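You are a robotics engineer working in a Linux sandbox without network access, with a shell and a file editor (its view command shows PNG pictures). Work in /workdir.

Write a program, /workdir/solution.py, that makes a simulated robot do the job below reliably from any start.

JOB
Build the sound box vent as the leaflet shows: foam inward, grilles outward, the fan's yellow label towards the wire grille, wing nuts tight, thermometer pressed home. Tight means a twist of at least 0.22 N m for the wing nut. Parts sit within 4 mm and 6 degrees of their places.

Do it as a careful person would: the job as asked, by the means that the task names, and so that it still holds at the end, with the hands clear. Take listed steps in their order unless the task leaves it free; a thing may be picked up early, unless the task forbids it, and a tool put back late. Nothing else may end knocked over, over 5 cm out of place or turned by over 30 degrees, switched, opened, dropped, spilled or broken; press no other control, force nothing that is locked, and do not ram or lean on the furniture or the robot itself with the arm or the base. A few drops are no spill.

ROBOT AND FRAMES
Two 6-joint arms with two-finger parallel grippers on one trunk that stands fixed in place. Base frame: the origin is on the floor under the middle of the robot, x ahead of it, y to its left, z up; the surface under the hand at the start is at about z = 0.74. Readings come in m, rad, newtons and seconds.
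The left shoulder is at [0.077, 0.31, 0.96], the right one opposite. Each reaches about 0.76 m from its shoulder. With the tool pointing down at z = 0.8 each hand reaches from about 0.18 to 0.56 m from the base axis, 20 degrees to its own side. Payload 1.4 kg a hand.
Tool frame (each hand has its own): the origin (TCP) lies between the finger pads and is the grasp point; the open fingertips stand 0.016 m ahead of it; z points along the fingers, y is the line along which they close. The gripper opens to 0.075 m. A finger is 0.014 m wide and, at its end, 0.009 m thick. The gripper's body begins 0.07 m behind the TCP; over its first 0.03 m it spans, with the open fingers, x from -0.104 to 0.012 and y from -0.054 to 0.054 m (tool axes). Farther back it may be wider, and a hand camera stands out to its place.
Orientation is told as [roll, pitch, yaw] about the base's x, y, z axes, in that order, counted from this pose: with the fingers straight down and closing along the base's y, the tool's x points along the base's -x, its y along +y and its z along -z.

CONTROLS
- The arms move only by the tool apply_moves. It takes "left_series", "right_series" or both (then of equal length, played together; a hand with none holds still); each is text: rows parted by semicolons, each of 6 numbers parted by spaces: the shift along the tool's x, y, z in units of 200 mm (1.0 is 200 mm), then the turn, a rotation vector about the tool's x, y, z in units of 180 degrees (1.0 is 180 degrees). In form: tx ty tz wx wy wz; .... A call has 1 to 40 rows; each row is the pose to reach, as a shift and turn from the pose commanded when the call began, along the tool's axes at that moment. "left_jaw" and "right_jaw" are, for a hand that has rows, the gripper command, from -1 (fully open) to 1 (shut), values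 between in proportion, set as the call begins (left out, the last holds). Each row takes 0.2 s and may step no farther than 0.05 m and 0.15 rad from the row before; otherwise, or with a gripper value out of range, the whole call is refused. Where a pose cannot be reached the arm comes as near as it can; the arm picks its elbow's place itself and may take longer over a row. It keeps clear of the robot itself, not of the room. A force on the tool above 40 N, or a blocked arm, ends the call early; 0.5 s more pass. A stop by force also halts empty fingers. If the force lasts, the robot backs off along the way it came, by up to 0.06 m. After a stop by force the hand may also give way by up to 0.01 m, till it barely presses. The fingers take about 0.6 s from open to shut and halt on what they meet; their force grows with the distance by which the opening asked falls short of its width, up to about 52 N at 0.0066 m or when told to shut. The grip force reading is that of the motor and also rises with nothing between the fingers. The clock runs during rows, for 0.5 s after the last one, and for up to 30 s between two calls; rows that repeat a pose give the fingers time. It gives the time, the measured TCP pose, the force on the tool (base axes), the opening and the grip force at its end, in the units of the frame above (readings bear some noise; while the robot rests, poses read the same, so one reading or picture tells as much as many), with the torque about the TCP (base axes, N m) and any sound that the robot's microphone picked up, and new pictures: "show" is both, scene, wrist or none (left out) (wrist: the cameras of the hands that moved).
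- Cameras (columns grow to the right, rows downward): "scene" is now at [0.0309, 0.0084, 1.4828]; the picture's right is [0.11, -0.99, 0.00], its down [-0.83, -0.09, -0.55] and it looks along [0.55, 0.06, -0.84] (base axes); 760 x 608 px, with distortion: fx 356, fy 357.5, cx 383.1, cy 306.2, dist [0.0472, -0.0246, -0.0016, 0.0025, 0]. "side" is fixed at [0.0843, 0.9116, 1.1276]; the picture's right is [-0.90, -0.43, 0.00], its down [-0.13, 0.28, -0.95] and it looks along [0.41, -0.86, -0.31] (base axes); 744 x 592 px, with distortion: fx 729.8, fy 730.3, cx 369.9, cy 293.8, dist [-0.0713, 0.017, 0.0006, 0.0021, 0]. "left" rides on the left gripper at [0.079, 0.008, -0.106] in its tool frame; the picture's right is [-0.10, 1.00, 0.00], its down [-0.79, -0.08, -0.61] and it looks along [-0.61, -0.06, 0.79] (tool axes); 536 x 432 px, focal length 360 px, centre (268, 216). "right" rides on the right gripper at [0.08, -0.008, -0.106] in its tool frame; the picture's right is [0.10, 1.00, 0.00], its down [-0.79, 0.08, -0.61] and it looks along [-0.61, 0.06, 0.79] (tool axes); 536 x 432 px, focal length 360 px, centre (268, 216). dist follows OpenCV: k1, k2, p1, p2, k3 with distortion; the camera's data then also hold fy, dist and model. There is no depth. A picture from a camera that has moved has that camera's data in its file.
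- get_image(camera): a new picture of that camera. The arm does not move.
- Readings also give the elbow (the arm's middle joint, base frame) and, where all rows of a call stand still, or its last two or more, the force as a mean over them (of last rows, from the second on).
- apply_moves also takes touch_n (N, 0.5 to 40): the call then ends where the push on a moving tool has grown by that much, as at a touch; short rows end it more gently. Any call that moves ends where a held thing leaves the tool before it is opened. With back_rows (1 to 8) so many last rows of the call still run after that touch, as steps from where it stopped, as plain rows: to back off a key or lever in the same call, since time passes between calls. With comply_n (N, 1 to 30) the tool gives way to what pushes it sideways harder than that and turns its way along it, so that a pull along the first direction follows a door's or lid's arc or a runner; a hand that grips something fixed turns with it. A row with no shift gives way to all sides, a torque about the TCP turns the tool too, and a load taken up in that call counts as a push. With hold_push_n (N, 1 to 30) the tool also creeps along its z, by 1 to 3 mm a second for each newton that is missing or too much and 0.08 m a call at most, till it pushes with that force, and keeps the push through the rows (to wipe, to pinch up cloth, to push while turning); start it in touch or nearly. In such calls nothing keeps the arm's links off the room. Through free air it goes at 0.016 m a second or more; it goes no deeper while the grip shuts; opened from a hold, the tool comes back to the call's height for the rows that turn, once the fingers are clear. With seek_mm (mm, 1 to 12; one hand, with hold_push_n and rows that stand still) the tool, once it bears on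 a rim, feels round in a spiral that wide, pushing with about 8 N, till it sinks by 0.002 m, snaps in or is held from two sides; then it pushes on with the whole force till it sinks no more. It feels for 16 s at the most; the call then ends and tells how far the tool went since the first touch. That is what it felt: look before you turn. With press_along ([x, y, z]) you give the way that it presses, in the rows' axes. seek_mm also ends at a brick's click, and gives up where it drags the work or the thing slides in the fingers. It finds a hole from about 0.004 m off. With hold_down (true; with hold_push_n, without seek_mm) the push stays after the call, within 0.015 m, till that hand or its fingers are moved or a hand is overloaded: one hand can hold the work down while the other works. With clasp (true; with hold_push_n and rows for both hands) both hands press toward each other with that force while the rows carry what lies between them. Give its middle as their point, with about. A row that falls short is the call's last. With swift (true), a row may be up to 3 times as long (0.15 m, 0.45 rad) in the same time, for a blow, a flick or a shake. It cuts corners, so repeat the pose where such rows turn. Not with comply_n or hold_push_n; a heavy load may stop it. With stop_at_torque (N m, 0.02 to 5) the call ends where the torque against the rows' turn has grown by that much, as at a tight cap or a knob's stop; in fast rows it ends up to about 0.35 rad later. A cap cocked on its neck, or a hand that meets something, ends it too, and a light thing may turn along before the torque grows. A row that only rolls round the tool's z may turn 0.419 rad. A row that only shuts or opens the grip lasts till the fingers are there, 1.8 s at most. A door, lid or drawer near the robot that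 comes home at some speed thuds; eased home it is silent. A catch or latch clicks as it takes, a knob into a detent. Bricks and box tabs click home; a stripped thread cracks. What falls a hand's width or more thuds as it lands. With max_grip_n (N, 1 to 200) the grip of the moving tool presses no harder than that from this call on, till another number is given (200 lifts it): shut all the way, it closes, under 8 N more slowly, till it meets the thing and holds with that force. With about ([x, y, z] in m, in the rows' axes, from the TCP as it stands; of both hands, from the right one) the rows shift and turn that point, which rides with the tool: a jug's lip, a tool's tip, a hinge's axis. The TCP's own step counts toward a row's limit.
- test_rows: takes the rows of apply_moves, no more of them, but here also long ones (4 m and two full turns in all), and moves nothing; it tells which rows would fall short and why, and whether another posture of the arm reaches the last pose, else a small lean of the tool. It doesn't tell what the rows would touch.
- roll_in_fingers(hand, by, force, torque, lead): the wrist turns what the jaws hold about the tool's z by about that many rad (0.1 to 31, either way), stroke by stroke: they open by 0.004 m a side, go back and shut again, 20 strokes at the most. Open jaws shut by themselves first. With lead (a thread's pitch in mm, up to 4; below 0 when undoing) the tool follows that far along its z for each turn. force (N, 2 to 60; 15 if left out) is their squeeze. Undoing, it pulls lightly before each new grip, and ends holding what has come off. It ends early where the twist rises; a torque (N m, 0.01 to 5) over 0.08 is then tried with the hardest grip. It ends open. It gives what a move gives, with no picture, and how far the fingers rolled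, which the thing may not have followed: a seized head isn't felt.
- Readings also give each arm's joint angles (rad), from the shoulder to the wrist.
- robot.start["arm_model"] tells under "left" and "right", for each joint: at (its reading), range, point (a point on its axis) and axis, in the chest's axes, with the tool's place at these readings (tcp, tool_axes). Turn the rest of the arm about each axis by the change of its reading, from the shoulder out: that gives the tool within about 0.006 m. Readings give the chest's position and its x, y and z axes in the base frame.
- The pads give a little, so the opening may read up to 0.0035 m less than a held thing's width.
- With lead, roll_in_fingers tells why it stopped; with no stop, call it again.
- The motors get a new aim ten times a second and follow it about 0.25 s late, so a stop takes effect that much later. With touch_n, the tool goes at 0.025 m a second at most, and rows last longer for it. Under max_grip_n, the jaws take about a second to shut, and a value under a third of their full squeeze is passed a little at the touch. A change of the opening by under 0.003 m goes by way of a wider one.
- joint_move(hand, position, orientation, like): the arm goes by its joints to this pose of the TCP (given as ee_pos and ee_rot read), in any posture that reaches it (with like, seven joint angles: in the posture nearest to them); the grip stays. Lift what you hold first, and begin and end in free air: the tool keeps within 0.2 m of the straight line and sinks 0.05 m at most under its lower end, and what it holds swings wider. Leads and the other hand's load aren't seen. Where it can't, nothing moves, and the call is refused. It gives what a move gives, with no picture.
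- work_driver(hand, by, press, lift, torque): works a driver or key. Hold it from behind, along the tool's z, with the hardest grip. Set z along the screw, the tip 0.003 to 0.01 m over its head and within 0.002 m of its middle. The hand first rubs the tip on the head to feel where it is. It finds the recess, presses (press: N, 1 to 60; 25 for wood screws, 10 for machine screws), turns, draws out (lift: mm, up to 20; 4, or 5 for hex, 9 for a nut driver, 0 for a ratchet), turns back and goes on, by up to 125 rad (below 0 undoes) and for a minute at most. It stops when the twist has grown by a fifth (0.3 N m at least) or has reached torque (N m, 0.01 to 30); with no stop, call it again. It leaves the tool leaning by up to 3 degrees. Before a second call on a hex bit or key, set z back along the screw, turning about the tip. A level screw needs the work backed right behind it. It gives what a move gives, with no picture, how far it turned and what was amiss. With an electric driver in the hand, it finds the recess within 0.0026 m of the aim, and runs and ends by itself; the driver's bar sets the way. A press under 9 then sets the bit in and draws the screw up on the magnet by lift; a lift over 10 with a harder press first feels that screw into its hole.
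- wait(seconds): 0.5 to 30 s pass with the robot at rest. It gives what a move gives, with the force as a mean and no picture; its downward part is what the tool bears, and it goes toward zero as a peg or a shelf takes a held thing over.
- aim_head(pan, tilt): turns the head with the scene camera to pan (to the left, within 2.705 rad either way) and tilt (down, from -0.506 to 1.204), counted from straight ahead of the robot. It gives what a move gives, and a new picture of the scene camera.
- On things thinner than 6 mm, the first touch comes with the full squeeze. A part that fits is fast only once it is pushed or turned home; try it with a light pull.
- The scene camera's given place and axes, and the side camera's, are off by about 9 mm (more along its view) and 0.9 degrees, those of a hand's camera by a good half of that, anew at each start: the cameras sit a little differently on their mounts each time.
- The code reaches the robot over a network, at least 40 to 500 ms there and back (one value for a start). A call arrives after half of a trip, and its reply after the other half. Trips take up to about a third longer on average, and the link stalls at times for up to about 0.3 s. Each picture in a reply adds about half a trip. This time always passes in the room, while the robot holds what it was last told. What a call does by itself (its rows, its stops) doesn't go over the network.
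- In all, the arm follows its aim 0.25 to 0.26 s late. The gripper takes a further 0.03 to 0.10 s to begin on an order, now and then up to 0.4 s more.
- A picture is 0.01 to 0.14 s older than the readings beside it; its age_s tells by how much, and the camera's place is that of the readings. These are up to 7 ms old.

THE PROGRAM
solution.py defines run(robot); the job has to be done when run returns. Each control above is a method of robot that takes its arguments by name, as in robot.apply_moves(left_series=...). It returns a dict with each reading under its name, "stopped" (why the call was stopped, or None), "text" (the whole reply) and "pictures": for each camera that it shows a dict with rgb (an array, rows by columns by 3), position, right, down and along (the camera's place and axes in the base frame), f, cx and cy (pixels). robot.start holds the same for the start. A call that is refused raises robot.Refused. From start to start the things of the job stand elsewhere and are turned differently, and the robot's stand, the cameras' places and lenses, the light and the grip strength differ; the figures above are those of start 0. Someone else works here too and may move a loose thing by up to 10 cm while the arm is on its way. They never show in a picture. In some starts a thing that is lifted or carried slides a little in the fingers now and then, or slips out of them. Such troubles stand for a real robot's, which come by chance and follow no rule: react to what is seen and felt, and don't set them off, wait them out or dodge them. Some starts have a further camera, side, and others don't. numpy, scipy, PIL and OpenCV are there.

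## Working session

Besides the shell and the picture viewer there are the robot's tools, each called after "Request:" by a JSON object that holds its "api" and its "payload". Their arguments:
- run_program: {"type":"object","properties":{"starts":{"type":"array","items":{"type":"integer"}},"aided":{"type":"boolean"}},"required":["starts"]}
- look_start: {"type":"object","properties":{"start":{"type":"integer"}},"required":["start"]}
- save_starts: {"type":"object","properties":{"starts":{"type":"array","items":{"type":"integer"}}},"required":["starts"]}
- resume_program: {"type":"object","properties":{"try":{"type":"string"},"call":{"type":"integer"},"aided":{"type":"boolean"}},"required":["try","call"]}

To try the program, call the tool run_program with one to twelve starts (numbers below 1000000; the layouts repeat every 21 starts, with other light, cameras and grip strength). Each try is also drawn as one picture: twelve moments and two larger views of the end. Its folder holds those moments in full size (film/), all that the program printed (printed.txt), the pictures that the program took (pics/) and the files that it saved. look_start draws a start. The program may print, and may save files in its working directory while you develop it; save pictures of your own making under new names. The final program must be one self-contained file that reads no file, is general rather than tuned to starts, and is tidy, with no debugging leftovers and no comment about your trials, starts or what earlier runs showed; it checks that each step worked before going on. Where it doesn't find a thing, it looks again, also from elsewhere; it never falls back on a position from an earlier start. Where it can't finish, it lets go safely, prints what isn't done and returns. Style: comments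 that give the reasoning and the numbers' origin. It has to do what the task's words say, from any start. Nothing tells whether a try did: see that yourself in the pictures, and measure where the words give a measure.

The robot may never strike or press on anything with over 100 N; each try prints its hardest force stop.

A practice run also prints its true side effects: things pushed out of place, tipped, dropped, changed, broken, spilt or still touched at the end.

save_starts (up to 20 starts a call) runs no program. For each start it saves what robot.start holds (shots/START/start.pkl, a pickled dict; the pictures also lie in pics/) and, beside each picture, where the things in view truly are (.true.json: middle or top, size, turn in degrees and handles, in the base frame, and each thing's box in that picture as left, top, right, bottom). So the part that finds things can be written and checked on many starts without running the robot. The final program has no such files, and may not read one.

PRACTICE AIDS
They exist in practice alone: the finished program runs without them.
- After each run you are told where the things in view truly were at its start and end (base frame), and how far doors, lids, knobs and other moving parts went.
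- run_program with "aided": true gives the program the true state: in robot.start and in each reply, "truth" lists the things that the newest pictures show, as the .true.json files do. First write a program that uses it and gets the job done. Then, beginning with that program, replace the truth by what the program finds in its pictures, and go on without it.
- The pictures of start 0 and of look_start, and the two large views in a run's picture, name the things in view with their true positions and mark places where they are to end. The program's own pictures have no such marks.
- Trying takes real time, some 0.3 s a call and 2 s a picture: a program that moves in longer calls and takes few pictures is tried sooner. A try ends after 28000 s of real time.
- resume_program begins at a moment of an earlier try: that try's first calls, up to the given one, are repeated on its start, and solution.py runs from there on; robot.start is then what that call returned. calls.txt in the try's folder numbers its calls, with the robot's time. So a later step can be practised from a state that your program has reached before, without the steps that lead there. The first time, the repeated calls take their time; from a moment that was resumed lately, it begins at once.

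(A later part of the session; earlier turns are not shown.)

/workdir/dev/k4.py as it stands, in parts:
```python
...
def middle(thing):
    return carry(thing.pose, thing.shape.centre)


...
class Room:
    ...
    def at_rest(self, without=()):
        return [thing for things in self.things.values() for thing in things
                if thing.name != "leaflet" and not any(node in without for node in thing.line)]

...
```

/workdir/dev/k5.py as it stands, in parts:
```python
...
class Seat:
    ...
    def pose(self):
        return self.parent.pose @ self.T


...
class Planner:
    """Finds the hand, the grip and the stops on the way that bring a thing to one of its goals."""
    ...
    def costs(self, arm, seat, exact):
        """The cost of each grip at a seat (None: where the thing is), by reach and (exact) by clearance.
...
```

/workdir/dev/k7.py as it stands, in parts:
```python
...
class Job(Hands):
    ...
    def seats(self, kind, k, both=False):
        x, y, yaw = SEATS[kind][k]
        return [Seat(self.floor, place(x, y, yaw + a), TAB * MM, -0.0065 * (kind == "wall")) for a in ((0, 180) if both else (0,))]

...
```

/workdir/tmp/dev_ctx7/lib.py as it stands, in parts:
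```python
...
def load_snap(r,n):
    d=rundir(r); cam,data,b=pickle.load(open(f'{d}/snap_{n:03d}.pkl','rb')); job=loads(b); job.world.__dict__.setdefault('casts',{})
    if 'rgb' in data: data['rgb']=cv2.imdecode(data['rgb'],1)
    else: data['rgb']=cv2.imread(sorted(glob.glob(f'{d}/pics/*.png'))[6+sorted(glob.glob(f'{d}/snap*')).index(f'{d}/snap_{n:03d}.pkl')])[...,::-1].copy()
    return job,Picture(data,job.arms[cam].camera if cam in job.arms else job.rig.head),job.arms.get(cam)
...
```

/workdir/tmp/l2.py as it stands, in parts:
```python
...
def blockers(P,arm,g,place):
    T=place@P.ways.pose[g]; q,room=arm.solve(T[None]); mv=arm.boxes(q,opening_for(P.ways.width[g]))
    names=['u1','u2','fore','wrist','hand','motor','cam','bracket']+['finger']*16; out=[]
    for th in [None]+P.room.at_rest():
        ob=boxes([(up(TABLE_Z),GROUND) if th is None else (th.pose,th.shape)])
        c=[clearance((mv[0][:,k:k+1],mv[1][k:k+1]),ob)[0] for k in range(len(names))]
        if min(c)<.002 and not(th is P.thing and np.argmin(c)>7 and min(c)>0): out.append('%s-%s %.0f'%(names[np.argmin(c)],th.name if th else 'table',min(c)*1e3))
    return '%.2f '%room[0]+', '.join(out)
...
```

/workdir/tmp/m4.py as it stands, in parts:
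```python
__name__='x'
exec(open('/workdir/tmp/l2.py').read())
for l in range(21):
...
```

```bash
cd /workdir; cat dev/k3.py
```

```text
# ---------------------------------------------------------------------------------------------
# Keeping clear: boxes against boxes.

def boxes(placed):
    """The poses and half sizes of all boxes of these (poses, shape) pairs."""
    return (np.concatenate([T[..., None, :, :] @ shape.frames for T, shape in placed], -3),
            np.vstack([shape.halves for _, shape in placed]))


def clearance(movers, obstacles, cap=0.04):
    """For each of a row of poses of the moving boxes, their distance from the obstacles, up to `cap`
    (by separating axes, so never overstated; below zero where they overlap)."""
    (frames, half), (back, size) = movers, (inv(obstacles[0]), obstacles[1])
    local = frames[..., :3, 3] @ back[:, :3, :3].reshape(-1, 3).T + back[:, :3, 3].ravel()
    beyond = np.maximum(np.abs(local) - size.ravel(), 0) ** 2
    reach = (np.linalg.norm(half, axis=1)[:, None] + cap) ** 2
    row, mover, other = np.nonzero(beyond[..., 0::3] + beyond[..., 1::3] + beyond[..., 2::3] < reach)
    D = back[other] @ frames[row, mover]
    R = D[:, :3, :3]
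    own, fixed = np.swapaxes(R, 1, 2), np.broadcast_to(np.eye(3), R.shape)
    axes = unit(np.concatenate([fixed, own, np.cross(fixed[:, :, None], own[:, None]).reshape(-1, 9, 3)], 1) + 1e-9)
    apart = np.abs(axes @ D[:, :3, 3:]) - np.abs(axes) @ size[other][..., None] - np.abs(axes @ R) @ half[mover][..., None]
    result = np.full(len(frames), cap)
    np.minimum.at(result, row, apart.max((1, 2), initial=-1))
    return result


# ---------------------------------------------------------------------------------------------
# The arms: where they truly are, and how to bring them to a pose in spite of friction.

OPENING = 0.075
# A finger's cross-sections as the hand's camera shows them: height, front, back, inner and outer face (mm).
FINGER = [(15.6, 8.3, -4.2, 0, 0.6), (9.3, 6.1, -11.1, 0, 4.1), (-9.6, 6.6, -27.2, 0.6, 6.7),
          (-49.9, 6.8, -61, 3.1, 23.2)]


def finger_shape(side):
    rings = [np.array([[f, side * i, z], [b, side * i, z], [f, side * o, z], [b, side * (i + o) / 2, z]])
             for z, f, b, i, o in FINGER]
    return Shape(*[(DARK, np.vstack(pair)) for pair in zip(rings, rings[1:])],
                 box(OTHER, (-88, 10), (2 * side, 27 * side), (-69, -48)))


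def finger_bulk(side):
    """The same outline in steps, and at least as thick as the description has the finger's end."""
    return Shape(*[box(OTHER, (back, 8), (0, side * thick), z) for z, back, thick in (
        ((13, 16), -5, 8), ((8, 13), -11, 8), ((1, 8), -18, 8), ((-10, 1), -27, 8), ((-23, -10), -38, 12), ((-36, -23), -50, 18),
        ((-49, -36), -61, 23), ((-69, -49), -88, 27))])


FINGER_BULK = [finger_bulk(1), finger_bulk(-1)]
HAND_SHAPE = Shape(box(OTHER, (-104, 12), 112, (-100, -66)), rod(OTHER, 66, (-200, -100), (-44, 0), sides=8))
LINK_SHAPES = [None, Shape(box(OTHER, 70, 70, (40, 220)), box(OTHER, 110, 110, (220, 300))), Shape(box(OTHER, (-40, 280), 84, (-45, 55))),
               Shape(box(OTHER, (-40, 100), 72, (-110, 30))), None, None]
CAMERA_SHAPE = Shape(box(OTHER, 34, 34, (-32, -2)), box(OTHER, 14, (0, 75), (-70, -20)))
# What each joint's reading may be off by, and how far it rests short of its command (degrees).
JOINT_ERROR = np.array([1.6, 0.7, 0.7, 2.5, 2.2, 4.0]) * DEG
FRICTION = np.array([0.33, 1.25, 0.85, 0.65, 0.65, 0.75]) * DEG
PLAY, JITTER = spread(3.5, 3, 0.6, 0.7), spread(0.6, 0.5, 0.12, 0.16)
HAND_MOUNT = np.array([3 * MM, 3 * MM, 6.5 * MM, 0.3 * DEG, 0.3 * DEG, 0.3 * DEG])
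# About how far the hand and its load travel for a radian of each joint (m).
LEVER = np.array([0.45, 0.45, 0.35, 0.28, 0.22, 0.14])


class Trouble(Exception):
    """A step did not work; whoever catches this looks again and tries anew."""


def camera_pose(data):
    u, _, v = np.linalg.svd(np.stack([data["right"], data["down"], data["along"]], 1))
    return pose(data["position"], u @ v)


def read_pose(reply, hand):
    return pose(reply[hand + "_ee_pos"], Rotation.from_euler("xyz", reply[hand + "_ee_rot"]).as_matrix() @ DOWN)


class Arm:
    def __init__(self, rig, name):
        self.rig, self.name, self.links, world = rig, name, [], rig.world
        for axis, error, shape in zip(JOINT_AXES, JOINT_ERROR, LINK_SHAPES):
            self.links.append(Node(world, "link", (self.links or [None])[-1], None, np.eye(6)[3 + axis] * error, shape))
        self.hand = Node(world, "hand", self.links[-1], None, PLAY, HAND_SHAPE)
        self.fingers = [Node(world, "finger", self.hand, None, np.eye(6)[1] * 0.2 * MM, finger_shape(s)) for s in (1, -1)]
        self.camera = Node(world, "camera", self.hand, None, HAND_MOUNT, CAMERA_SHAPE)
        self.grasp = Node(world, "grasp", self.hand)
        start = rig.robot.start
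        self.camera.read = inv(read_pose(start, name)) @ camera_pose(start["pictures"][name])
        self.q = ik(name, read_pose(start, name))[0]
        self.command = self.q.copy()
        self.lag = np.array([-FRICTION, FRICTION])
        self.held, self.jaw = None, OPENING
        self.update(start)

    def update(self, reply):
        q = ik(self.name, read_pose(reply, self.name))[0]
        moved = np.abs(q - self.q).max()
        self.hand.fade(math.exp(-moved / (50 * DEG)), PLAY)
        self.hand.loosen(JITTER * min(moved / (0.3 * DEG), 1))
        self.q, self.width = q, reply[self.name + "_grip_width"]
        self.force = np.array(reply[self.name + "_wrist_force"])
        for node, T in zip(self.links + [self.hand], arm_links(self.name, q)):
            node.read = T
        for node, side in zip(self.fingers, (1, -1)):
            node.read = pose([0, side * self.width / 2, 0])

    @property
    def pose(self):
        return self.hand.pose

    @property
    def offsets(self):
        return np.array([rotvec(link.T[:3, :3])[axis] for link, axis in zip(self.links, JOINT_AXES)])

    def solve(self, T):
        """The joint readings at which the tool truly has the poses T, and the room left to the joints' ends."""
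        return ik(self.name, T @ inv(self.hand.T), self.offsets)

    def parts(self, T, opening):
        """The hand's parts, as (poses, shape) pairs, with the tool at the poses T."""
        fingers = [(T @ flat_pose(0, side * opening / 2, 0, 0), shape) for side, shape in zip((1, -1), FINGER_BULK)]
        return [(T, HAND_SHAPE), (T @ self.camera.read, CAMERA_SHAPE), *fingers]

    def boxes(self, q, opening=None):
        """The boxes of the arm at a row of joint readings: as it is now, or empty with this opening."""
        links = chain(self.name, q + self.offsets)
        T = links[-1] @ self.hand.T
        placed = [(link, shape) for link, shape in zip(links, LINK_SHAPES) if shape]
        if opening is None:
            opening = max(self.width, self.jaw)
            if self.held:
                placed.append((T @ inv(self.pose) @ self.held.pose, self.held.shape))
        return boxes(placed + self.parts(T, opening))

    def route(self, goal, obstacles, margin=0.025):
        """A joint path to the goal: straight up, along the straight joint line raised over whatever
        is in its way, and straight down. On a table higher is safer, so no search is needed."""
        line = np.linspace(self.q, goal, 3 + int(np.linalg.norm((goal - self.q) * LEVER) / 0.03))
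        tools, layers, stuck = fk(self.name, line + self.offsets) @ self.hand.T, [line], False
        for height in np.arange(1, 19) * 0.015:
            q, room = self.solve(up(height) @ tools)
            # Where the tool cannot rise as it is turned, the shoulder alone lifts it on.
            stuck = stuck | (room < 0.005)
            layers.append(np.where(stuck[:, None], layers[-1] - np.eye(6)[1] * 0.015 / LEVER[1], q))
        layers = np.array(layers)
        room = clearance(self.boxes(layers.reshape(-1, 6)), obstacles, margin).reshape(len(layers), -1)
        # The other hand may be overhead; then the way must stay lower.
        for top in (19, 12, 7, 3, 1):
            least = np.minimum.accumulate(room[top - 1::-1])[::-1]
            need = (least >= least[-1] - 0.001).argmax(0)
            if least[-1].min() > 0.006 and all(room[:need[k] + 1, k].min() > min(room[0, k] - 0.005, 0.003) for k in (0, -1)):
                break
        else:
            raise Trouble("no free way")
        n = np.arange(len(line))
        level = np.max([np.interp(n, [i, j], need[[i, j]], 0, 0) for i, j in itertools.combinations(n, 2)], 0)
        across = [[np.interp(level[k], range(len(layers)), joint) for joint in layers[:, k].T] for k in n]
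        # The arm follows 0.25 s late, so it rests at the two corners not to cut them.
        return list(np.vstack([layers[need[0]:0:-2, 0][::-1], across[0 if need[0] else 1:], layers[need[-1]:0:-2, -1], line[-1:]]))

    def send(self, commands, jaw=None, **options):
        """Play joint commands as rows, split where a row would step too far."""
        path, limits = [self.command], np.array([0.04, 0.14]) * (3 if options.get("swift") else 1)
        for q in commands:
            for count in itertools.count(1):
                part = np.linspace(path[-1], q, count + 1)
                poses = fk(self.name, part)
                if (np.linalg.norm(gap(poses[:-1], poses[1:]).reshape(-1, 2, 3), axis=2) <= limits).all():
                    break
            path += list(part[1:])
        if jaw is not None:
            self.jaw = jaw
            options[self.name + "_jaw"] = float(np.clip(1 - 2 * jaw / OPENING, -1, 1))
        for first in range(1, len(path), 40):
            part = np.array(path[first:first + 40])
            rows = gap(fk(self.name, self.command), fk(self.name, part)) / np.repeat([0.2, math.pi], 3)
            options[self.name + "_series"] = "; ".join(" ".join("%.6f" % v for v in row) for row in rows)
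            reply = self.rig.call("apply_moves", **options)
            self.command = self.q.copy() if reply["stopped"] else part[-1]
            if reply["stopped"]:
                break
            if "out of reach" in reply["text"]:
                self.resync()
        return reply

    def follow(self, path, touching=False, **options):
        """Move the joints' readings along a path: each command runs ahead of its joint by the friction in the
        way it goes. In free air, that friction is learnt from where the joints come to rest. A tool that is
        `touching` stays behind its path, so each joint's way is then reckoned from where it stands."""
        commands, last, ahead, way = [], self.q, self.command - self.q, np.full(6, -1)
        learn = options.pop("learn", not touching)
        for q in path:
            since = self.q if touching else last
            moves = np.abs(q - since) > 0.04 * DEG
            way, last = np.where(moves, q > since, way), np.where(moves, q, since)
            ahead = np.where(moves, self.lag[way, range(6)], ahead)
            commands.append(np.clip(last + ahead, Q_LOW + 0.002, Q_HIGH - 0.002))
        reply = self.send(commands, **options)
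        if reply["stopped"] and (learn or "left the tool" in reply["stopped"]):
            raise Trouble(reply["stopped"])
        for j in np.flatnonzero((way >= 0) & learn):
            self.lag[way[j], j] += 0.4 * np.clip(self.command[j] - self.q[j] - self.lag[way[j], j], -0.6 * DEG, 0.6 * DEG)
        return reply

    def glide(self, *poses, step=0.012, **options):
        """Move the tool through these poses along straight lines."""
        path = [self.pose]
        for T in poses:
            way = gap(path[-1], T)
            count = 2 + int(max(np.linalg.norm(way[:3]) / step, np.linalg.norm(way[3:]) / 0.1))
            path += list(path[-1] @ nudge(np.linspace(0, 1, count + 1)[1:, None] * way))
        q, room = self.solve(np.array(path[1:]))
        if room.min() < -0.03:
            raise Trouble("out of reach")
        return self.follow(list(q), **options)

    def lift(self, height, **options):
        """Raise the tool by that much, or as far as it can go."""
        q, room = self.solve(up(np.linspace(0, height, 3 + int(height / 0.012))[1:]) @ self.pose)
        if room[0] > -0.01:
            self.follow(list(q[np.minimum.accumulate(room) > -0.01]), **options)

    def home_in(self, T, within, point=(0, 0, 0), tries=5):
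        """Glide to T, and go on correcting until a point that rides with the tool is that near its place."""
        for _ in range(tries):
            miss = gap(self.pose, T)
            if max(np.linalg.norm(miss[:3] + np.cross(miss[3:], point)), 0.06 * np.linalg.norm(miss[3:])) < within:
                break
            self.glide(T)

    def resync(self):
        """Make the command known again, after the robot could not reach it."""
        T = fk(self.name, self.q)
        self.command = self.q.copy()
        self.rig.call("joint_move", hand=self.name, position=T[:3, 3].tolist(),
                      orientation=Rotation.from_matrix(T[:3, :3] @ DOWN).as_euler("xyz").tolist())

    def relax(self):
        """Stop pressing: command each joint into the middle of its friction."""
        self.send([self.q + self.lag.mean(0)])

    def set_jaw(self, opening, **options):
        return self.send([self.command] * 2, jaw=opening, **options)


class Rig:
    """The robot and the belief about it and the room."""

    def __init__(self, robot):
        self.robot, self.world = robot, World()
        self.head = Node(self.world, "camera", None, None, 1.8 * HAND_MOUNT)
        self.arms = {name: Arm(self, name) for name in SIDE}

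    def call(self, control, **arguments):
        reply = getattr(self.robot, control)(**arguments)
        if "left_ee_pos" in reply:
            for arm in self.arms.values():
                arm.update(reply)
        return reply

    def picture(self, camera):
        data = self.call("get_image", camera=camera)["pictures"][camera]
        if camera in self.arms:
            return Picture(data, self.arms[camera].camera)
        self.head.read = camera_pose(data)
        return Picture(data, self.head)
```

```bash
cd /workdir; cat tmp/l2.py; cat dev/see.py; ls runs/025_start138 | tr '\n' ' '; ls runs/025_start138/film
```

```text
import sys; sys.argv=['m','1']
exec(open('/workdir/dev/mock.py').read()); R.n=R.rows=0
def blockers(P,arm,g,place):
    T=place@P.ways.pose[g]; q,room=arm.solve(T[None]); mv=arm.boxes(q,opening_for(P.ways.width[g]))
    names=['u1','u2','fore','wrist','hand','motor','cam','bracket']+['finger']*16; out=[]
    for th in [None]+P.room.at_rest():
        ob=boxes([(up(TABLE_Z),GROUND) if th is None else (th.pose,th.shape)])
        c=[clearance((mv[0][:,k:k+1],mv[1][k:k+1]),ob)[0] for k in range(len(names))]
        if min(c)<.002 and not(th is P.thing and np.argmin(c)>7 and min(c)>0): out.append('%s-%s %.0f'%(names[np.argmin(c)],th.name if th else 'table',min(c)*1e3))
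    return '%.2f '%room[0]+', '.join(out)
if __name__=='__main__':
  job=upto(0,12); lid=job.lid; lid.put(None,flat_pose(.56,-.023,.74,math.pi/2),np.zeros(6))
  P=Planner(job.room,lid); seat=Seat(job.floor, place(0, 0, 0, TALL), (STUD_TOP - TALL) * MM)
  for arm in P.arms:
    c0,c1,c2=P.costs(arm,None,False),P.costs(arm,None,True),P.costs(arm,seat,True)
    print(arm.name,c2)
    for g in np.flatnonzero(np.isfinite(c0)): print(arm.name,P.ways.pose[g,:3,2],c0[g],c1[g],c2[g],blockers(P,arm,g,lid.pose))
# see.py run scale cols n[:x0,y0,x1,y1] ...  overlays of snapshots
exec(open('/workdir/dev/lib.py').read())
ims=[];sc=float(sys.argv[2])
for a in sys.argv[4:]:
    p=a.split(':'); r=sys.argv[1]
    if '/' in p[0]: r,p[0]=p[0].split('/')
    job,pic,arm=load_snap(r,int(p[0])); im=draw(job.world,pic,job.room.at_rest()+(arm.fingers if arm else []),sc)
    if arm: im=flip(im)
    if len(p)>1: x0,y0,x1,y1=[int(int(v)*sc) for v in p[1].split(',')]; im=im[y0:y1,x0:x1].copy()
    cv2.putText(im,p[0],(4,16),0,.6,(0,0,255),2); ims.append(im)
sheet(ims,int(sys.argv[3]),'/workdir/tmp/a.png')
calls.txt film film.png log.pkl out.txt pics printed.txt snap_006.pkl snap_008.pkl snap_011.pkl snap_014.pkl snap_017.pkl snap_030.pkl snap_032.pkl snap_034.pkl snap_042.pkl snap_044.pkl snap_052.pkl snap_054.pkl snap_062.pkl snap_064.pkl snap_071.pkl snap_073.pkl snap_080.pkl snap_082.pkl snap_090.pkl snap_092.pkl snap_100.pkl snap_102.pkl snap_110.pkl snap_112.pkl snap_119.pkl snap_121.pkl snap_128.pkl snap_130.pkl snap_137.pkl snap_139.pkl snap_146.pkl snap_148.pkl snap_153.pkl snap_160.pkl snap_168.pkl snap_180.pkl snap_183.pkl snap_186.pkl snap_194.pkl snap_196.pkl snap_204.pkl snap_206.pkl snap_214.pkl snap_216.pkl snap_219.pkl snap_221.pkl snap_223.pkl snap_228.pkl snap_230.pkl snap_233.pkl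 snap_235.pkl snap_243.pkl snap_245.pkl snap_253.pkl snap_255.pkl solution.py 00_0s.png
01_48s.png
02_85s.png
03_124s.png
04_185s.png
05_253s.png
06_328s.png
07_420s.png
08_532s.png
09_724s.png
10_866s.png
11_1023s.png
```

```bash
cd /workdir; export OMP_NUM_THREADS=1 OPENBLAS_NUM_THREADS=1; cat dev/lib.py | head -40; grep -v "glance\|@\|confirm" runs/025_start138/out.txt | sed -n '1,40p' | cut -c1-190; python dev/see.py 025_start138 1 2 32 34 42 44
```

```text
# loads the pieces into one namespace, plus drawing helpers
import os,pickle,json,glob,sys
for _k in sorted(glob.glob('/workdir/dev/k[0-9].py')): exec(compile(open(_k).read(),_k,'exec'))
np.set_printoptions(suppress=True,linewidth=170,precision=3)
def cam_pose(p): 
    R=np.stack([p['right'],p['down'],p['along']],1); u,_,v=np.linalg.svd(R); return pose(p['position'],u@v)
def read_pose(o,h): return pose(o[h+'_ee_pos'],Rotation.from_euler('xyz',o[h+'_ee_rot']).as_matrix()@DOWN)
def draw(world,pic,things,sc=2,rot=None,col=(0,255,255),im=None):
    if im is None: im=cv2.resize(np.clip(pic.rgb,0,255).astype(np.uint8)[...,::-1],None,fx=sc,fy=sc,interpolation=cv2.INTER_CUBIC)
    s=world.outline(pic,things,3)
    for p in s['pixel']:
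        x,y=((p+.5)*sc-.5).round().astype(int); im[y,x]=col
        if sc>=2: im[y,min(x+1,im.shape[1]-1)]=col
    return im
def sheet(ims,cols,out):
    H=max(i.shape[0] for i in ims);W=max(i.shape[1] for i in ims); rows=(len(ims)+cols-1)//cols
    o=np.zeros((rows*H,min(cols,len(ims))*W,3),np.uint8)
    for k,i in enumerate(ims): o[k//cols*H:k//cols*H+i.shape[0],k%cols*W:k%cols*W+i.shape[1]]=i
    cv2.imwrite(out,o)
def flip(im): return im[::-1,::-1].copy()
def bundle(views,builders,par,free,rounds=3,prior=3.,first_tries=100,verbose=True):
    """views: list of (world,pic,things); builders: {node name: f(par)->list of solids}"""
    free=list(free); par=dict(par); p0=np.array([par[k] for k in free],float)
    covs=[v[0].cov.copy() for v in views]; T0=[[n.T.copy() for n in v[0].nodes] for v in views]
    for it in range(rounds):
        shapes={k:Shape(*f(par)) for k,f in builders.items()}
        dC={}
        for k,f in builders.items():
            base=np.vstack([c for _,c in f(par)]); dC[k]=np.stack([(np.vstack([c for _,c in f({**par,p:par[p]+.01})])-base)*100*MM for p in free],-1)
        H=np.eye(len(free))/prior**2; g=-(np.array([par[k] for k in free])-p0)/prior**2; qs=[];rs=[]
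        for (w,pic,things),cov,Ts in zip(views,covs,T0):
            for n in w.nodes:
                if n.name in shapes: n.shape=shapes[n.name]
            w.cov=cov.copy() if it==0 else cov*1.0
            q=fit(w,pic,things,tries=first_tries if it==0 else 1,spacing=5); qs.append(q)
            if q<=0: continue
            s=dict(w.last); s['pixel']=pic.project(s['X'])
            push=np.stack([((pic.project(s["X"]+1e-5*e)-s["pixel"])*s["across"]).sum(1) for e in np.eye(3)],1)*1e5
            Jp=np.zeros((len(push),len(free)))
            for num in np.unique(s['owner']):
== step 0  call 0 cpu 0.64 t 0
   find rack False 2.02 (0.40 32483.50 15287.40) (2.32 0.89 0.76 -0.13 0.66 0.15) 2064 [586.3 319.4 748.8] [0.0 0.0 1.0] 0.72
   find leaflet False 2.48 (0.84 13436.57 16476.65) (2.48 0.92 1.09 0.86 0.37 0.70) 7056 [917.5 -43.8 875.3] [0.4 -0.0 0.9] -1.56
   find tray False 3.02 (0.75 18285.03 8206.45) (3.32 2.53 1.03 0.89 0.72 2.00 2.01 2.52 1.98) 47760 [592.5 -339.5 758.6] [0.0 -0.0 1.0] -4.33
   find floor False 3.60 (0.85 21159.00 9218.11) (3.90 3.30 1.68 1.89 1.48 1.82 3.29) 34656 [462.2 -28.5 806.8] [0.0 0.0 1.0] -90.73
   find lid False 3.78 (0.90 13191.70 5687.66) (4.08 4.03 2.43 2.02 2.02 2.18 4.02) 24672 [697.4 -7.9 754.3] [-0.0 -0.0 1.0] -87.96
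   find fan False 2.68 (0.64 2456.09 1338.37) (2.63 2.68 2.65 2.46 2.55 2.61 2.63) 9434 [433.1 -264.6 752.0] [0.0 -1.0 0.0] 0.04874
   find baffle False 3.09 (0.77 1757.77 893.57) (3.39 3.30 1.36 2.47 3.28 2.44 2.31 3.31) 14142 [521.2 492.1 787.5] [0.0 -0.0 1.0] 109.85
   find baffle False 2.01 (0.83 356.05 646.37) (2.44 2.51 2.49 2.49 2.47 0.30 1.49 2.49) 9102 [578.9 289.5 805.4] [0.0 0.0 1.0] 1.13
   find baffle False 2.00 (0.80 408.86 755.57) (2.50 2.48 2.45 0.20 0.26 1.08 1.56 2.49) 7662 [475.1 288.5 805.2] [0.0 -0.0 1.0] 1.15
   find thermometer False 2.06 (0.62 240.13 211.29) (2.06 1.80 1.75 1.15 1.93 0.97) 59400 [642.0 -510.3 756.5] [-0.1 -0.0 1.0] -74.79
== step 1  call 4 cpu 31.91 t 4.90
== step 2  call 14 cpu 38.00 t 75.90
  plan drag [464.2 -30.0] 0.008 60 ([410.0 -30.0 -90.0])
  plan floor ((right [0.0 -74.0 9.0] [0.0 0.0 -1.0] 1)) 19.05 2 0
   width 0.0222 0.0221 grip off [0.4 -0.5 0.8] [0.0 0.1 -0.1]
   truth floor [414.0 -28.0 807.0] -89.00 0 belief off [7.8 -1.3 -0.6]
== step 6 (fan 0) call 30 cpu 42.15 t 113.60
   find fan False 2.12 (0.45 34781.92 17355.15) (2.62 2.58 2.57 2.57 2.47) 3388 [435.4 -266.7 752.2] [1.0 0.0 -0.0] 90.09
   truth fan [431.0 -265.0 752.0] 91.00 90 belief off [4.4 -1.7 0.2]
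  plan stand up fan right 17 0.69 [371.7 -262.3 761.7 454.5 -268.0 824.1] [0.6 -0.0 -0.8]
   stroked [2.0 -0.3 0.8] [-3.5 0.4 0.9]
   find fan False 2.25 (0.53 25575.59 13792.28) (2.14 2.19 2.25 0.48 1.94) 3097 [440.0 -267.3 752.6] [-0.0 -1.0 -0.0] -2.30
   truth fan [434.0 -265.0 752.0] 89.00 90 belief off [6.0 -2.3 0.6]
  plan stand up fan right 12 0.61 [377.8 -263.1 761.7 455.4 -268.4 824.1] [0.6 -0.0 -0.8]
   stroked [2.4 -0.2 0.4] [-3.3 0.8 0.2]
   find fan False 2.37 (0.61 29238.55 16704.84) (2.37 2.30 2.33 0.32 2.09) 4105 [442.5 -266.3 752.9] [-0.1 -1.0 0.0] -3.91
   truth fan [436.0 -264.0 752.0] 87.00 90 belief off [6.5 -2.3 0.9]
  plan stand up fan right 12 0.57 [381.4 -262.2 761.7 456.0 -267.2 824.1] [0.6 -0.0 -0.8]
   stroked [0.5 -0.4 0.6] [-2.8 -0.4 0.4]
   find fan False 2.14 (0.54 25502.85 14417.28) (2.14 2.14 2.09 2.13 2.02) 3025 [441.9 -266.4 752.3] [1.0 -0.1 0.0] 85.76
   truth fan [436.0 -264.0 752.0] 87.00 90 belief off [5.9 -2.4 0.3]
  plan stand up fan right 12 0.58 [380.5 -262.3 761.7 456.2 -267.4 824.1] [0.6 -0.0 -0.8]
   stroked [-0.9 0.7 -0.1] [-2.6 0.1 -0.3]
   find fan False 2.66 (0.67 33562.24 19463.08) (2.66 1.06 0.61 1.84 2.27) 4033 [442.3 -267.0 752.5] [-0.1 -1.0 -0.0] -4.01
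   truth fan [436.0 -264.0 752.0] 87.00 90 belief off [6.3 -3.0 0.5]
  plan stand up fan right 12 0.57 [381.1 -262.9 761.7 456.5 -268.0 824.1] [0.6 -0.0 -0.8]
   stroked [-0.0 1.0 -0.8] [-1.9 -0.1 0.0]
   find fan False 2.29 (0.59 23407.99 14068.37) (1.96 2.29 2.25 2.27 2.10) 3097 [442.6 -267.3 752.7] [-1.0 0.1 -0.0] -93.73
   truth fan [436.0 -264.0 752.0] 87.00 90 belief off [6.6 -3.3 0.7]
```

View /workdir/tmp/a.png

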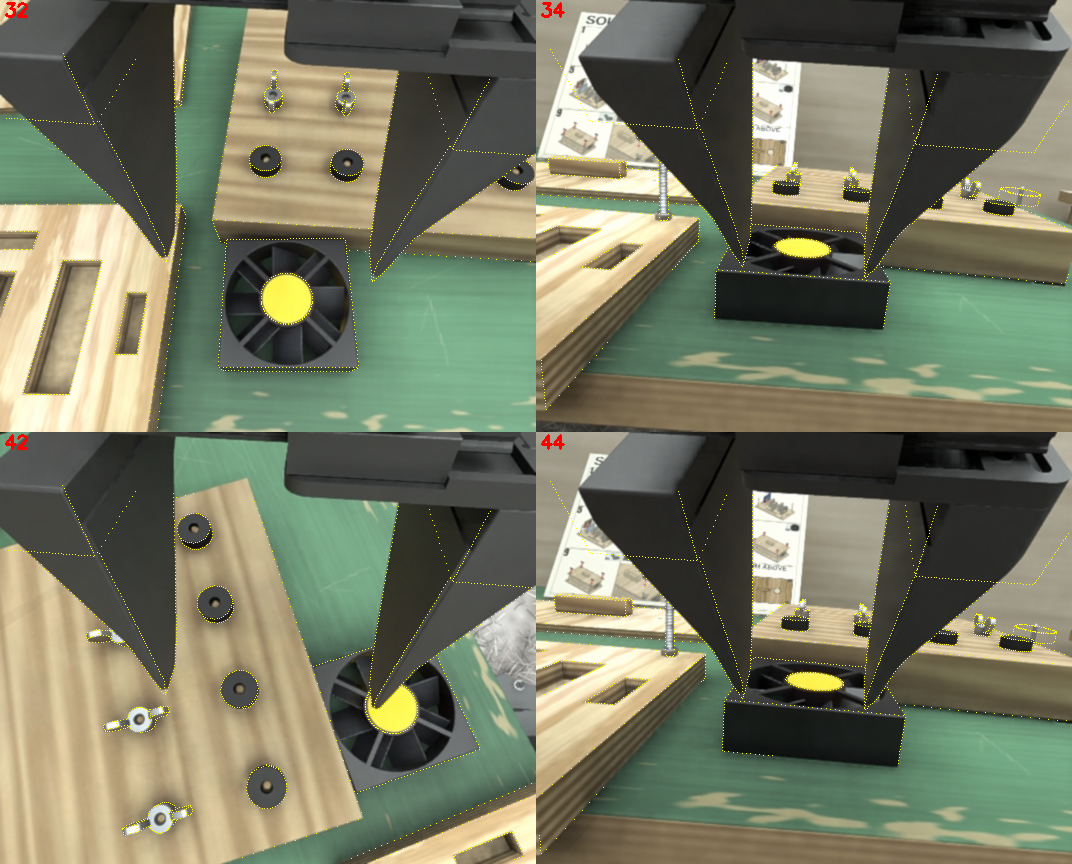

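```bash
cd /workdir; export OMP_NUM_THREADS=1 OPENBLAS_NUM_THREADS=1; grep -n "def load_snap" -A8 dev/lib.py; cat dev/k2.py | sed -n 1,61p | cut -c1-200
cat > tmp/w2.py <<'E'
exec(open('/workdir/dev/lib.py').read())
src=open('/workdir/tmp/l2.py').read(); exec(src[src.index('def blockers'):src.index("if __name__")])
def say(*a): print(*a)
job,pic,arm=load_snap('025_start138',183)
th=job.room.things['wall'][1]; near=min(job.seats("wall", 0) + job.seats("wall", 1), key=lambda seat: -seat.pose[0, 3])
print(th.pose[:3,3],near.pose[:3,3],[ (t.name,(middle(t)*1e3).round()) for t in job.room.at_rest() if t.name not in('nut','buffer')])
P=Planner(job.room,th)
for arm in P.arms:
    c0,c1,c2,c3=P.costs(arm,None,False),P.costs(arm,None,True),P.costs(arm,near,False),P.costs(arm,near,True)
    print(arm.name,[np.isfinite(c).sum() for c in (c0,c1,c2,c3)],np.isfinite(c1+c3).sum())
    for g in np.flatnonzero(np.isfinite(c0))[::3][:25]: print(' ',P.ways.pose[g,:3,3]*1e3,P.ways.pose[g,:3,2].round(1),c1[g].round(1),c3[g].round(1),blockers(P,arm,g,th.pose))
E
python tmp/w2.py
```

```text
66:def load_snap(r,n):
67-    d=rundir(r); cam,data,b=pickle.load(open(f'{d}/snap_{n:03d}.pkl','rb')); job=loads(b); job.world.__dict__.setdefault('casts',{})
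68-    if 'rgb' in data: data['rgb']=cv2.imdecode(data['rgb'],1)
69-    else: data['rgb']=cv2.imread(sorted(glob.glob(f'{d}/pics/*.png'))[6+sorted(glob.glob(f'{d}/snap*')).index(f'{d}/snap_{n:03d}.pkl')])[...,::-1].copy()
70-    return job,Picture(data,job.arms[cam].camera if cam in job.arms else job.rig.head),job.arms.get(cam)
71-def load_state(r,n):
72-    job=loads(pickle.load(open(f'{rundir(r)}/state_{n:03d}.pkl','rb'))[1]); job.world.__dict__.setdefault('casts',{}); return job
73-def refresh(job):
74-    for n in job.world.nodes:


# ---------------------------------------------------------------------------------------------
# The kit, measured from pictures (mm). A panel's origin is the middle of its shoulder, with x along it,
# z up and its marked side (grille, foam or label) towards +y; so a seated panel's origin lies on its board.

TABLE_Z = 0.74
TALL, TAB, LID = 85, 11, 9
STUDS = [(x, y) for x in (-138, 138) for y in (-73, 73)]
STUD_TOP = 116


def slot(x, y, long, wide, across=False):
    a, b = (wide, long) if across else (long, wide)
    return box(SLOT, (x - a / 2, x + a / 2), (y - b / 2, y + b / 2), (-1, 0.02))


def panel(material, length, tab, *faces, tall=TALL):
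    return Shape(box(material, length, 12, (0, tall)), box(material, tab, 12, (-TAB, 0)), *faces)


def wing(side):
    outline = [(5, 3), (5, 8.6), (9.6, 17.2), (16.8, 17.2), (18.7, 12.2), (15.1, 5.3), (9, 3)]
    return CHROME, np.array([[side * x, y, z] for x, z in outline for y in (-1.8, 1.8)], float)


# Where the leaflet puts each panel on the floor: x, y (mm) and the way its marked side faces (degrees of yaw).
SEATS = {"baffle": [(-52, 14, 90), (-2, -14, 90), (48, 14, 90)], "fan": [(98, 0, -90)], "filter": [(-100, 0, 90)],
         "louvre": [(-140, 0, 90)], "grille": [(140, 0, -90)], "wall": [(0, 56, 180), (0, -56, 0)]}
# How the kit comes on its rack, whose shallow slots hold it 2 mm high, and on its tray.
RACKED = {"filter": [(0, 0, 0, 2)], "louvre": [(-118, 0, 180, 2)], "grille": [(118, 0, 180, 2)],
          "wall": [(0, 115, 0, 2), (0, 170, 0, 2)]}
RACK_BAFFLES = [(x, 57.3, 0, 2) for x in (-105.7, 0, 105.7)]
ON_TRAY = {kind: [(x, y, 0) for y in (82.5, 27.5, -27.5, -82.5)] for kind, x in (("buffer", -75), ("nut", -15))}
PROBE_HOLE = (72, 0)

SHAPES = {
    "floor": Shape(box(WOOD, 320, 170, (-18, 0)), slot(98, 0, 82, 27.3, True),
                   *[slot(x, y, 121.3, 13.8) for x, y, _ in SEATS["wall"]],
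                   *[slot(x, y, 37.6, 13.6, True) for kind in ("baffle", "filter", "louvre", "grille") for x, y, _ in SEATS[kind]],
                   *[rod(METAL, 5.7, (0, STUD_TOP - 0.5), at, sides=8) for at in STUDS]),
    "lid": Shape(box(WOOD, 320.5, 170.5, (0.5, LID)), box(WOOD, (-49.5, 34.5), 20.4, (LID, 29)),
                 *[rod(HOLE, 8.2, (8, LID + 0.02), at, sides=8) for at in STUDS], rod(HOLE, 5.6, (8, LID + 0.02), PROBE_HOLE, sides=8)),
    "rack": Shape(box(WOOD, 332.5, (-25, 197), (-18, 0)), *[slot(x, y, 37.6, 13.6) for x, y, *_ in RACK_BAFFLES]),
    "tray": Shape(box(WOOD, 241, 231, (-37, 0))),
    "baffle": panel(WOOD, 60, 36, *[box(DARK, 58, (6 * side, 10.5 * side), (1, 82.3)) for side in (1, -1)], tall=84.3),
    "filter": panel(BLUE, 88, 36),
    "louvre": panel(WOOD, 88, 36, rod(METAL, 74, (6, 9), (0, 42), 1), rod(OTHER, 63, (-6.02, -5), (0, 42), 1)),
    "grille": panel(WOOD, 88, 36, rod(OTHER, 72, (6, 9), (0, 42), 1), rod(OTHER, 63, (-6.02, -5), (0, 42), 1)),
    "wall": panel(WOOD, 292, 120, box(DARK, 286, (6, 10.4), (0.5, 83))),
    "fan": Shape(box(DARK, 79.8, 24.9, (-12, 67.8)), rod(YELLOW, 32, (11, 12.47), (0, 28), 1)),
    "buffer": Shape(rod(DARK, 22, (0, 8))),
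    "nut": Shape(rod(CHROME, 14, (0, 9), sides=12), wing(1), wing(-1)),
    "thermometer": Shape(rod(CHROME, 39.5, (0, 11.3), sides=20), rod(DIAL, 37, (10.5, 11.32)), rod(CHROME, 4.9, (-30, 0), sides=8)),
    "leaflet": Shape(box(PAPER, 4, 414, (0, 302))),
}
LEAFLET_LEAN = 26.6 * DEG


def place(x, y, yaw=0, z=0):
    return flat_pose(x * MM, y * MM, z * MM, yaw * DEG)
[0.59 0.4  0.76] [ 0.48 -0.03  0.76] [('rack', array([586., 320., 749.])), ('filter', array([588., 235., 797.])), ('louvre', array([469., 232., 797.])), ('grille', array([705., 234., 797.])), ('wall', array([370., -31., 795.])), ('wall', array([586., 406., 797.])), ('tray', array([ 599., -343.,  759.])), ('floor', array([424., -31., 806.])), ('lid', array([701.,  -9., 754.])), ('fan', array([ 443., -267.,  752.])), ('baffle', array([520., 491., 788.])), ('baffle', array([582., 289., 804.])), ('baffle', array([477., 287., 805.])), ('thermometer', array([ 639., -513.,  760.]))]
left [np.int64(147), np.int64(85), np.int64(203), np.int64(26)] 0
  [-135.     2.2   13. ] [ 0.7  0.  -0.7] inf inf 0.73 finger-rack -2
  [-135.     2.2   43. ] [ 0.8  0.  -0.5] 0.2 inf 0.51 
  [-84.    2.2  73. ] [ 0.  0. -1.] 1.1 inf 0.10 
  [-72.    2.2  73. ] [ 0.1  0.  -1. ] 0.4 inf 0.18 
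  [-96.    2.2  73. ] [ 0.3  0.  -1. ] 0.2 inf 0.40 
  [-60.    2.2  73. ] [ 0.3  0.  -1. ] 0.3 inf 0.26 
  [-24.    2.2  73. ] [ 0.3  0.  -1. ] 0.6 inf 0.12 
  [-84.    2.2  73. ] [ 0.4  0.  -0.9] 0.2 inf 0.48 
  [-48.    2.2  73. ] [ 0.4  0.  -0.9] 0.2 inf 0.35 
  [-12.    2.2  73. ] [ 0.4  0.  -0.9] 0.3 inf 0.21 
  [24.   2.2 73. ] [ 0.4  0.  -0.9] 2.4 inf 0.07 
  [-72.    2.2  73. ] [ 0.5  0.  -0.8] 0.2 inf 0.57 
  [-36.    2.2  73. ] [ 0.5  0.  -0.8] 0.2 inf 0.44 
  [ 0.   2.2 73. ] [ 0.5  0.  -0.8] 0.2 inf 0.30 
  [36.   2.2 73. ] [ 0.5  0.  -0.8] 0.4 inf 0.16 
  [-96.    2.2  73. ] [ 0.6  0.  -0.8] 0.2 inf 0.79 
  [-60.    2.2  73. ] [ 0.6  0.  -0.8] 0.2 inf 0.66 
  [-24.    2.2  73. ] [ 0.6  0.  -0.8] 0.2 inf 0.52 
  [12.   2.2 73. ] [ 0.6  0.  -0.8] 0.2 inf 0.39 cam-wall 2
  [48.   2.2 73. ] [ 0.6  0.  -0.8] 0.3 inf 0.25 cam-wall 2
  [84.   2.2 73. ] [ 0.6  0.  -0.8] 0.7 inf 0.11 cam-wall 2
  [-84.    2.2  73. ] [ 0.7  0.  -0.7] 0.2 inf 0.87 
  [-48.    2.2  73. ] [ 0.7  0.  -0.7] 0.2 inf 0.74 
  [-12.    2.2  73. ] [ 0.7  0.  -0.7] inf inf 0.60 cam-wall -1
  [24.   2.2 73. ] [ 0.7  0.  -0.7] inf inf 0.46 cam-wall -14
right [np.int64(0), np.int64(0), np.int64(285), np.int64(55)] 0
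```

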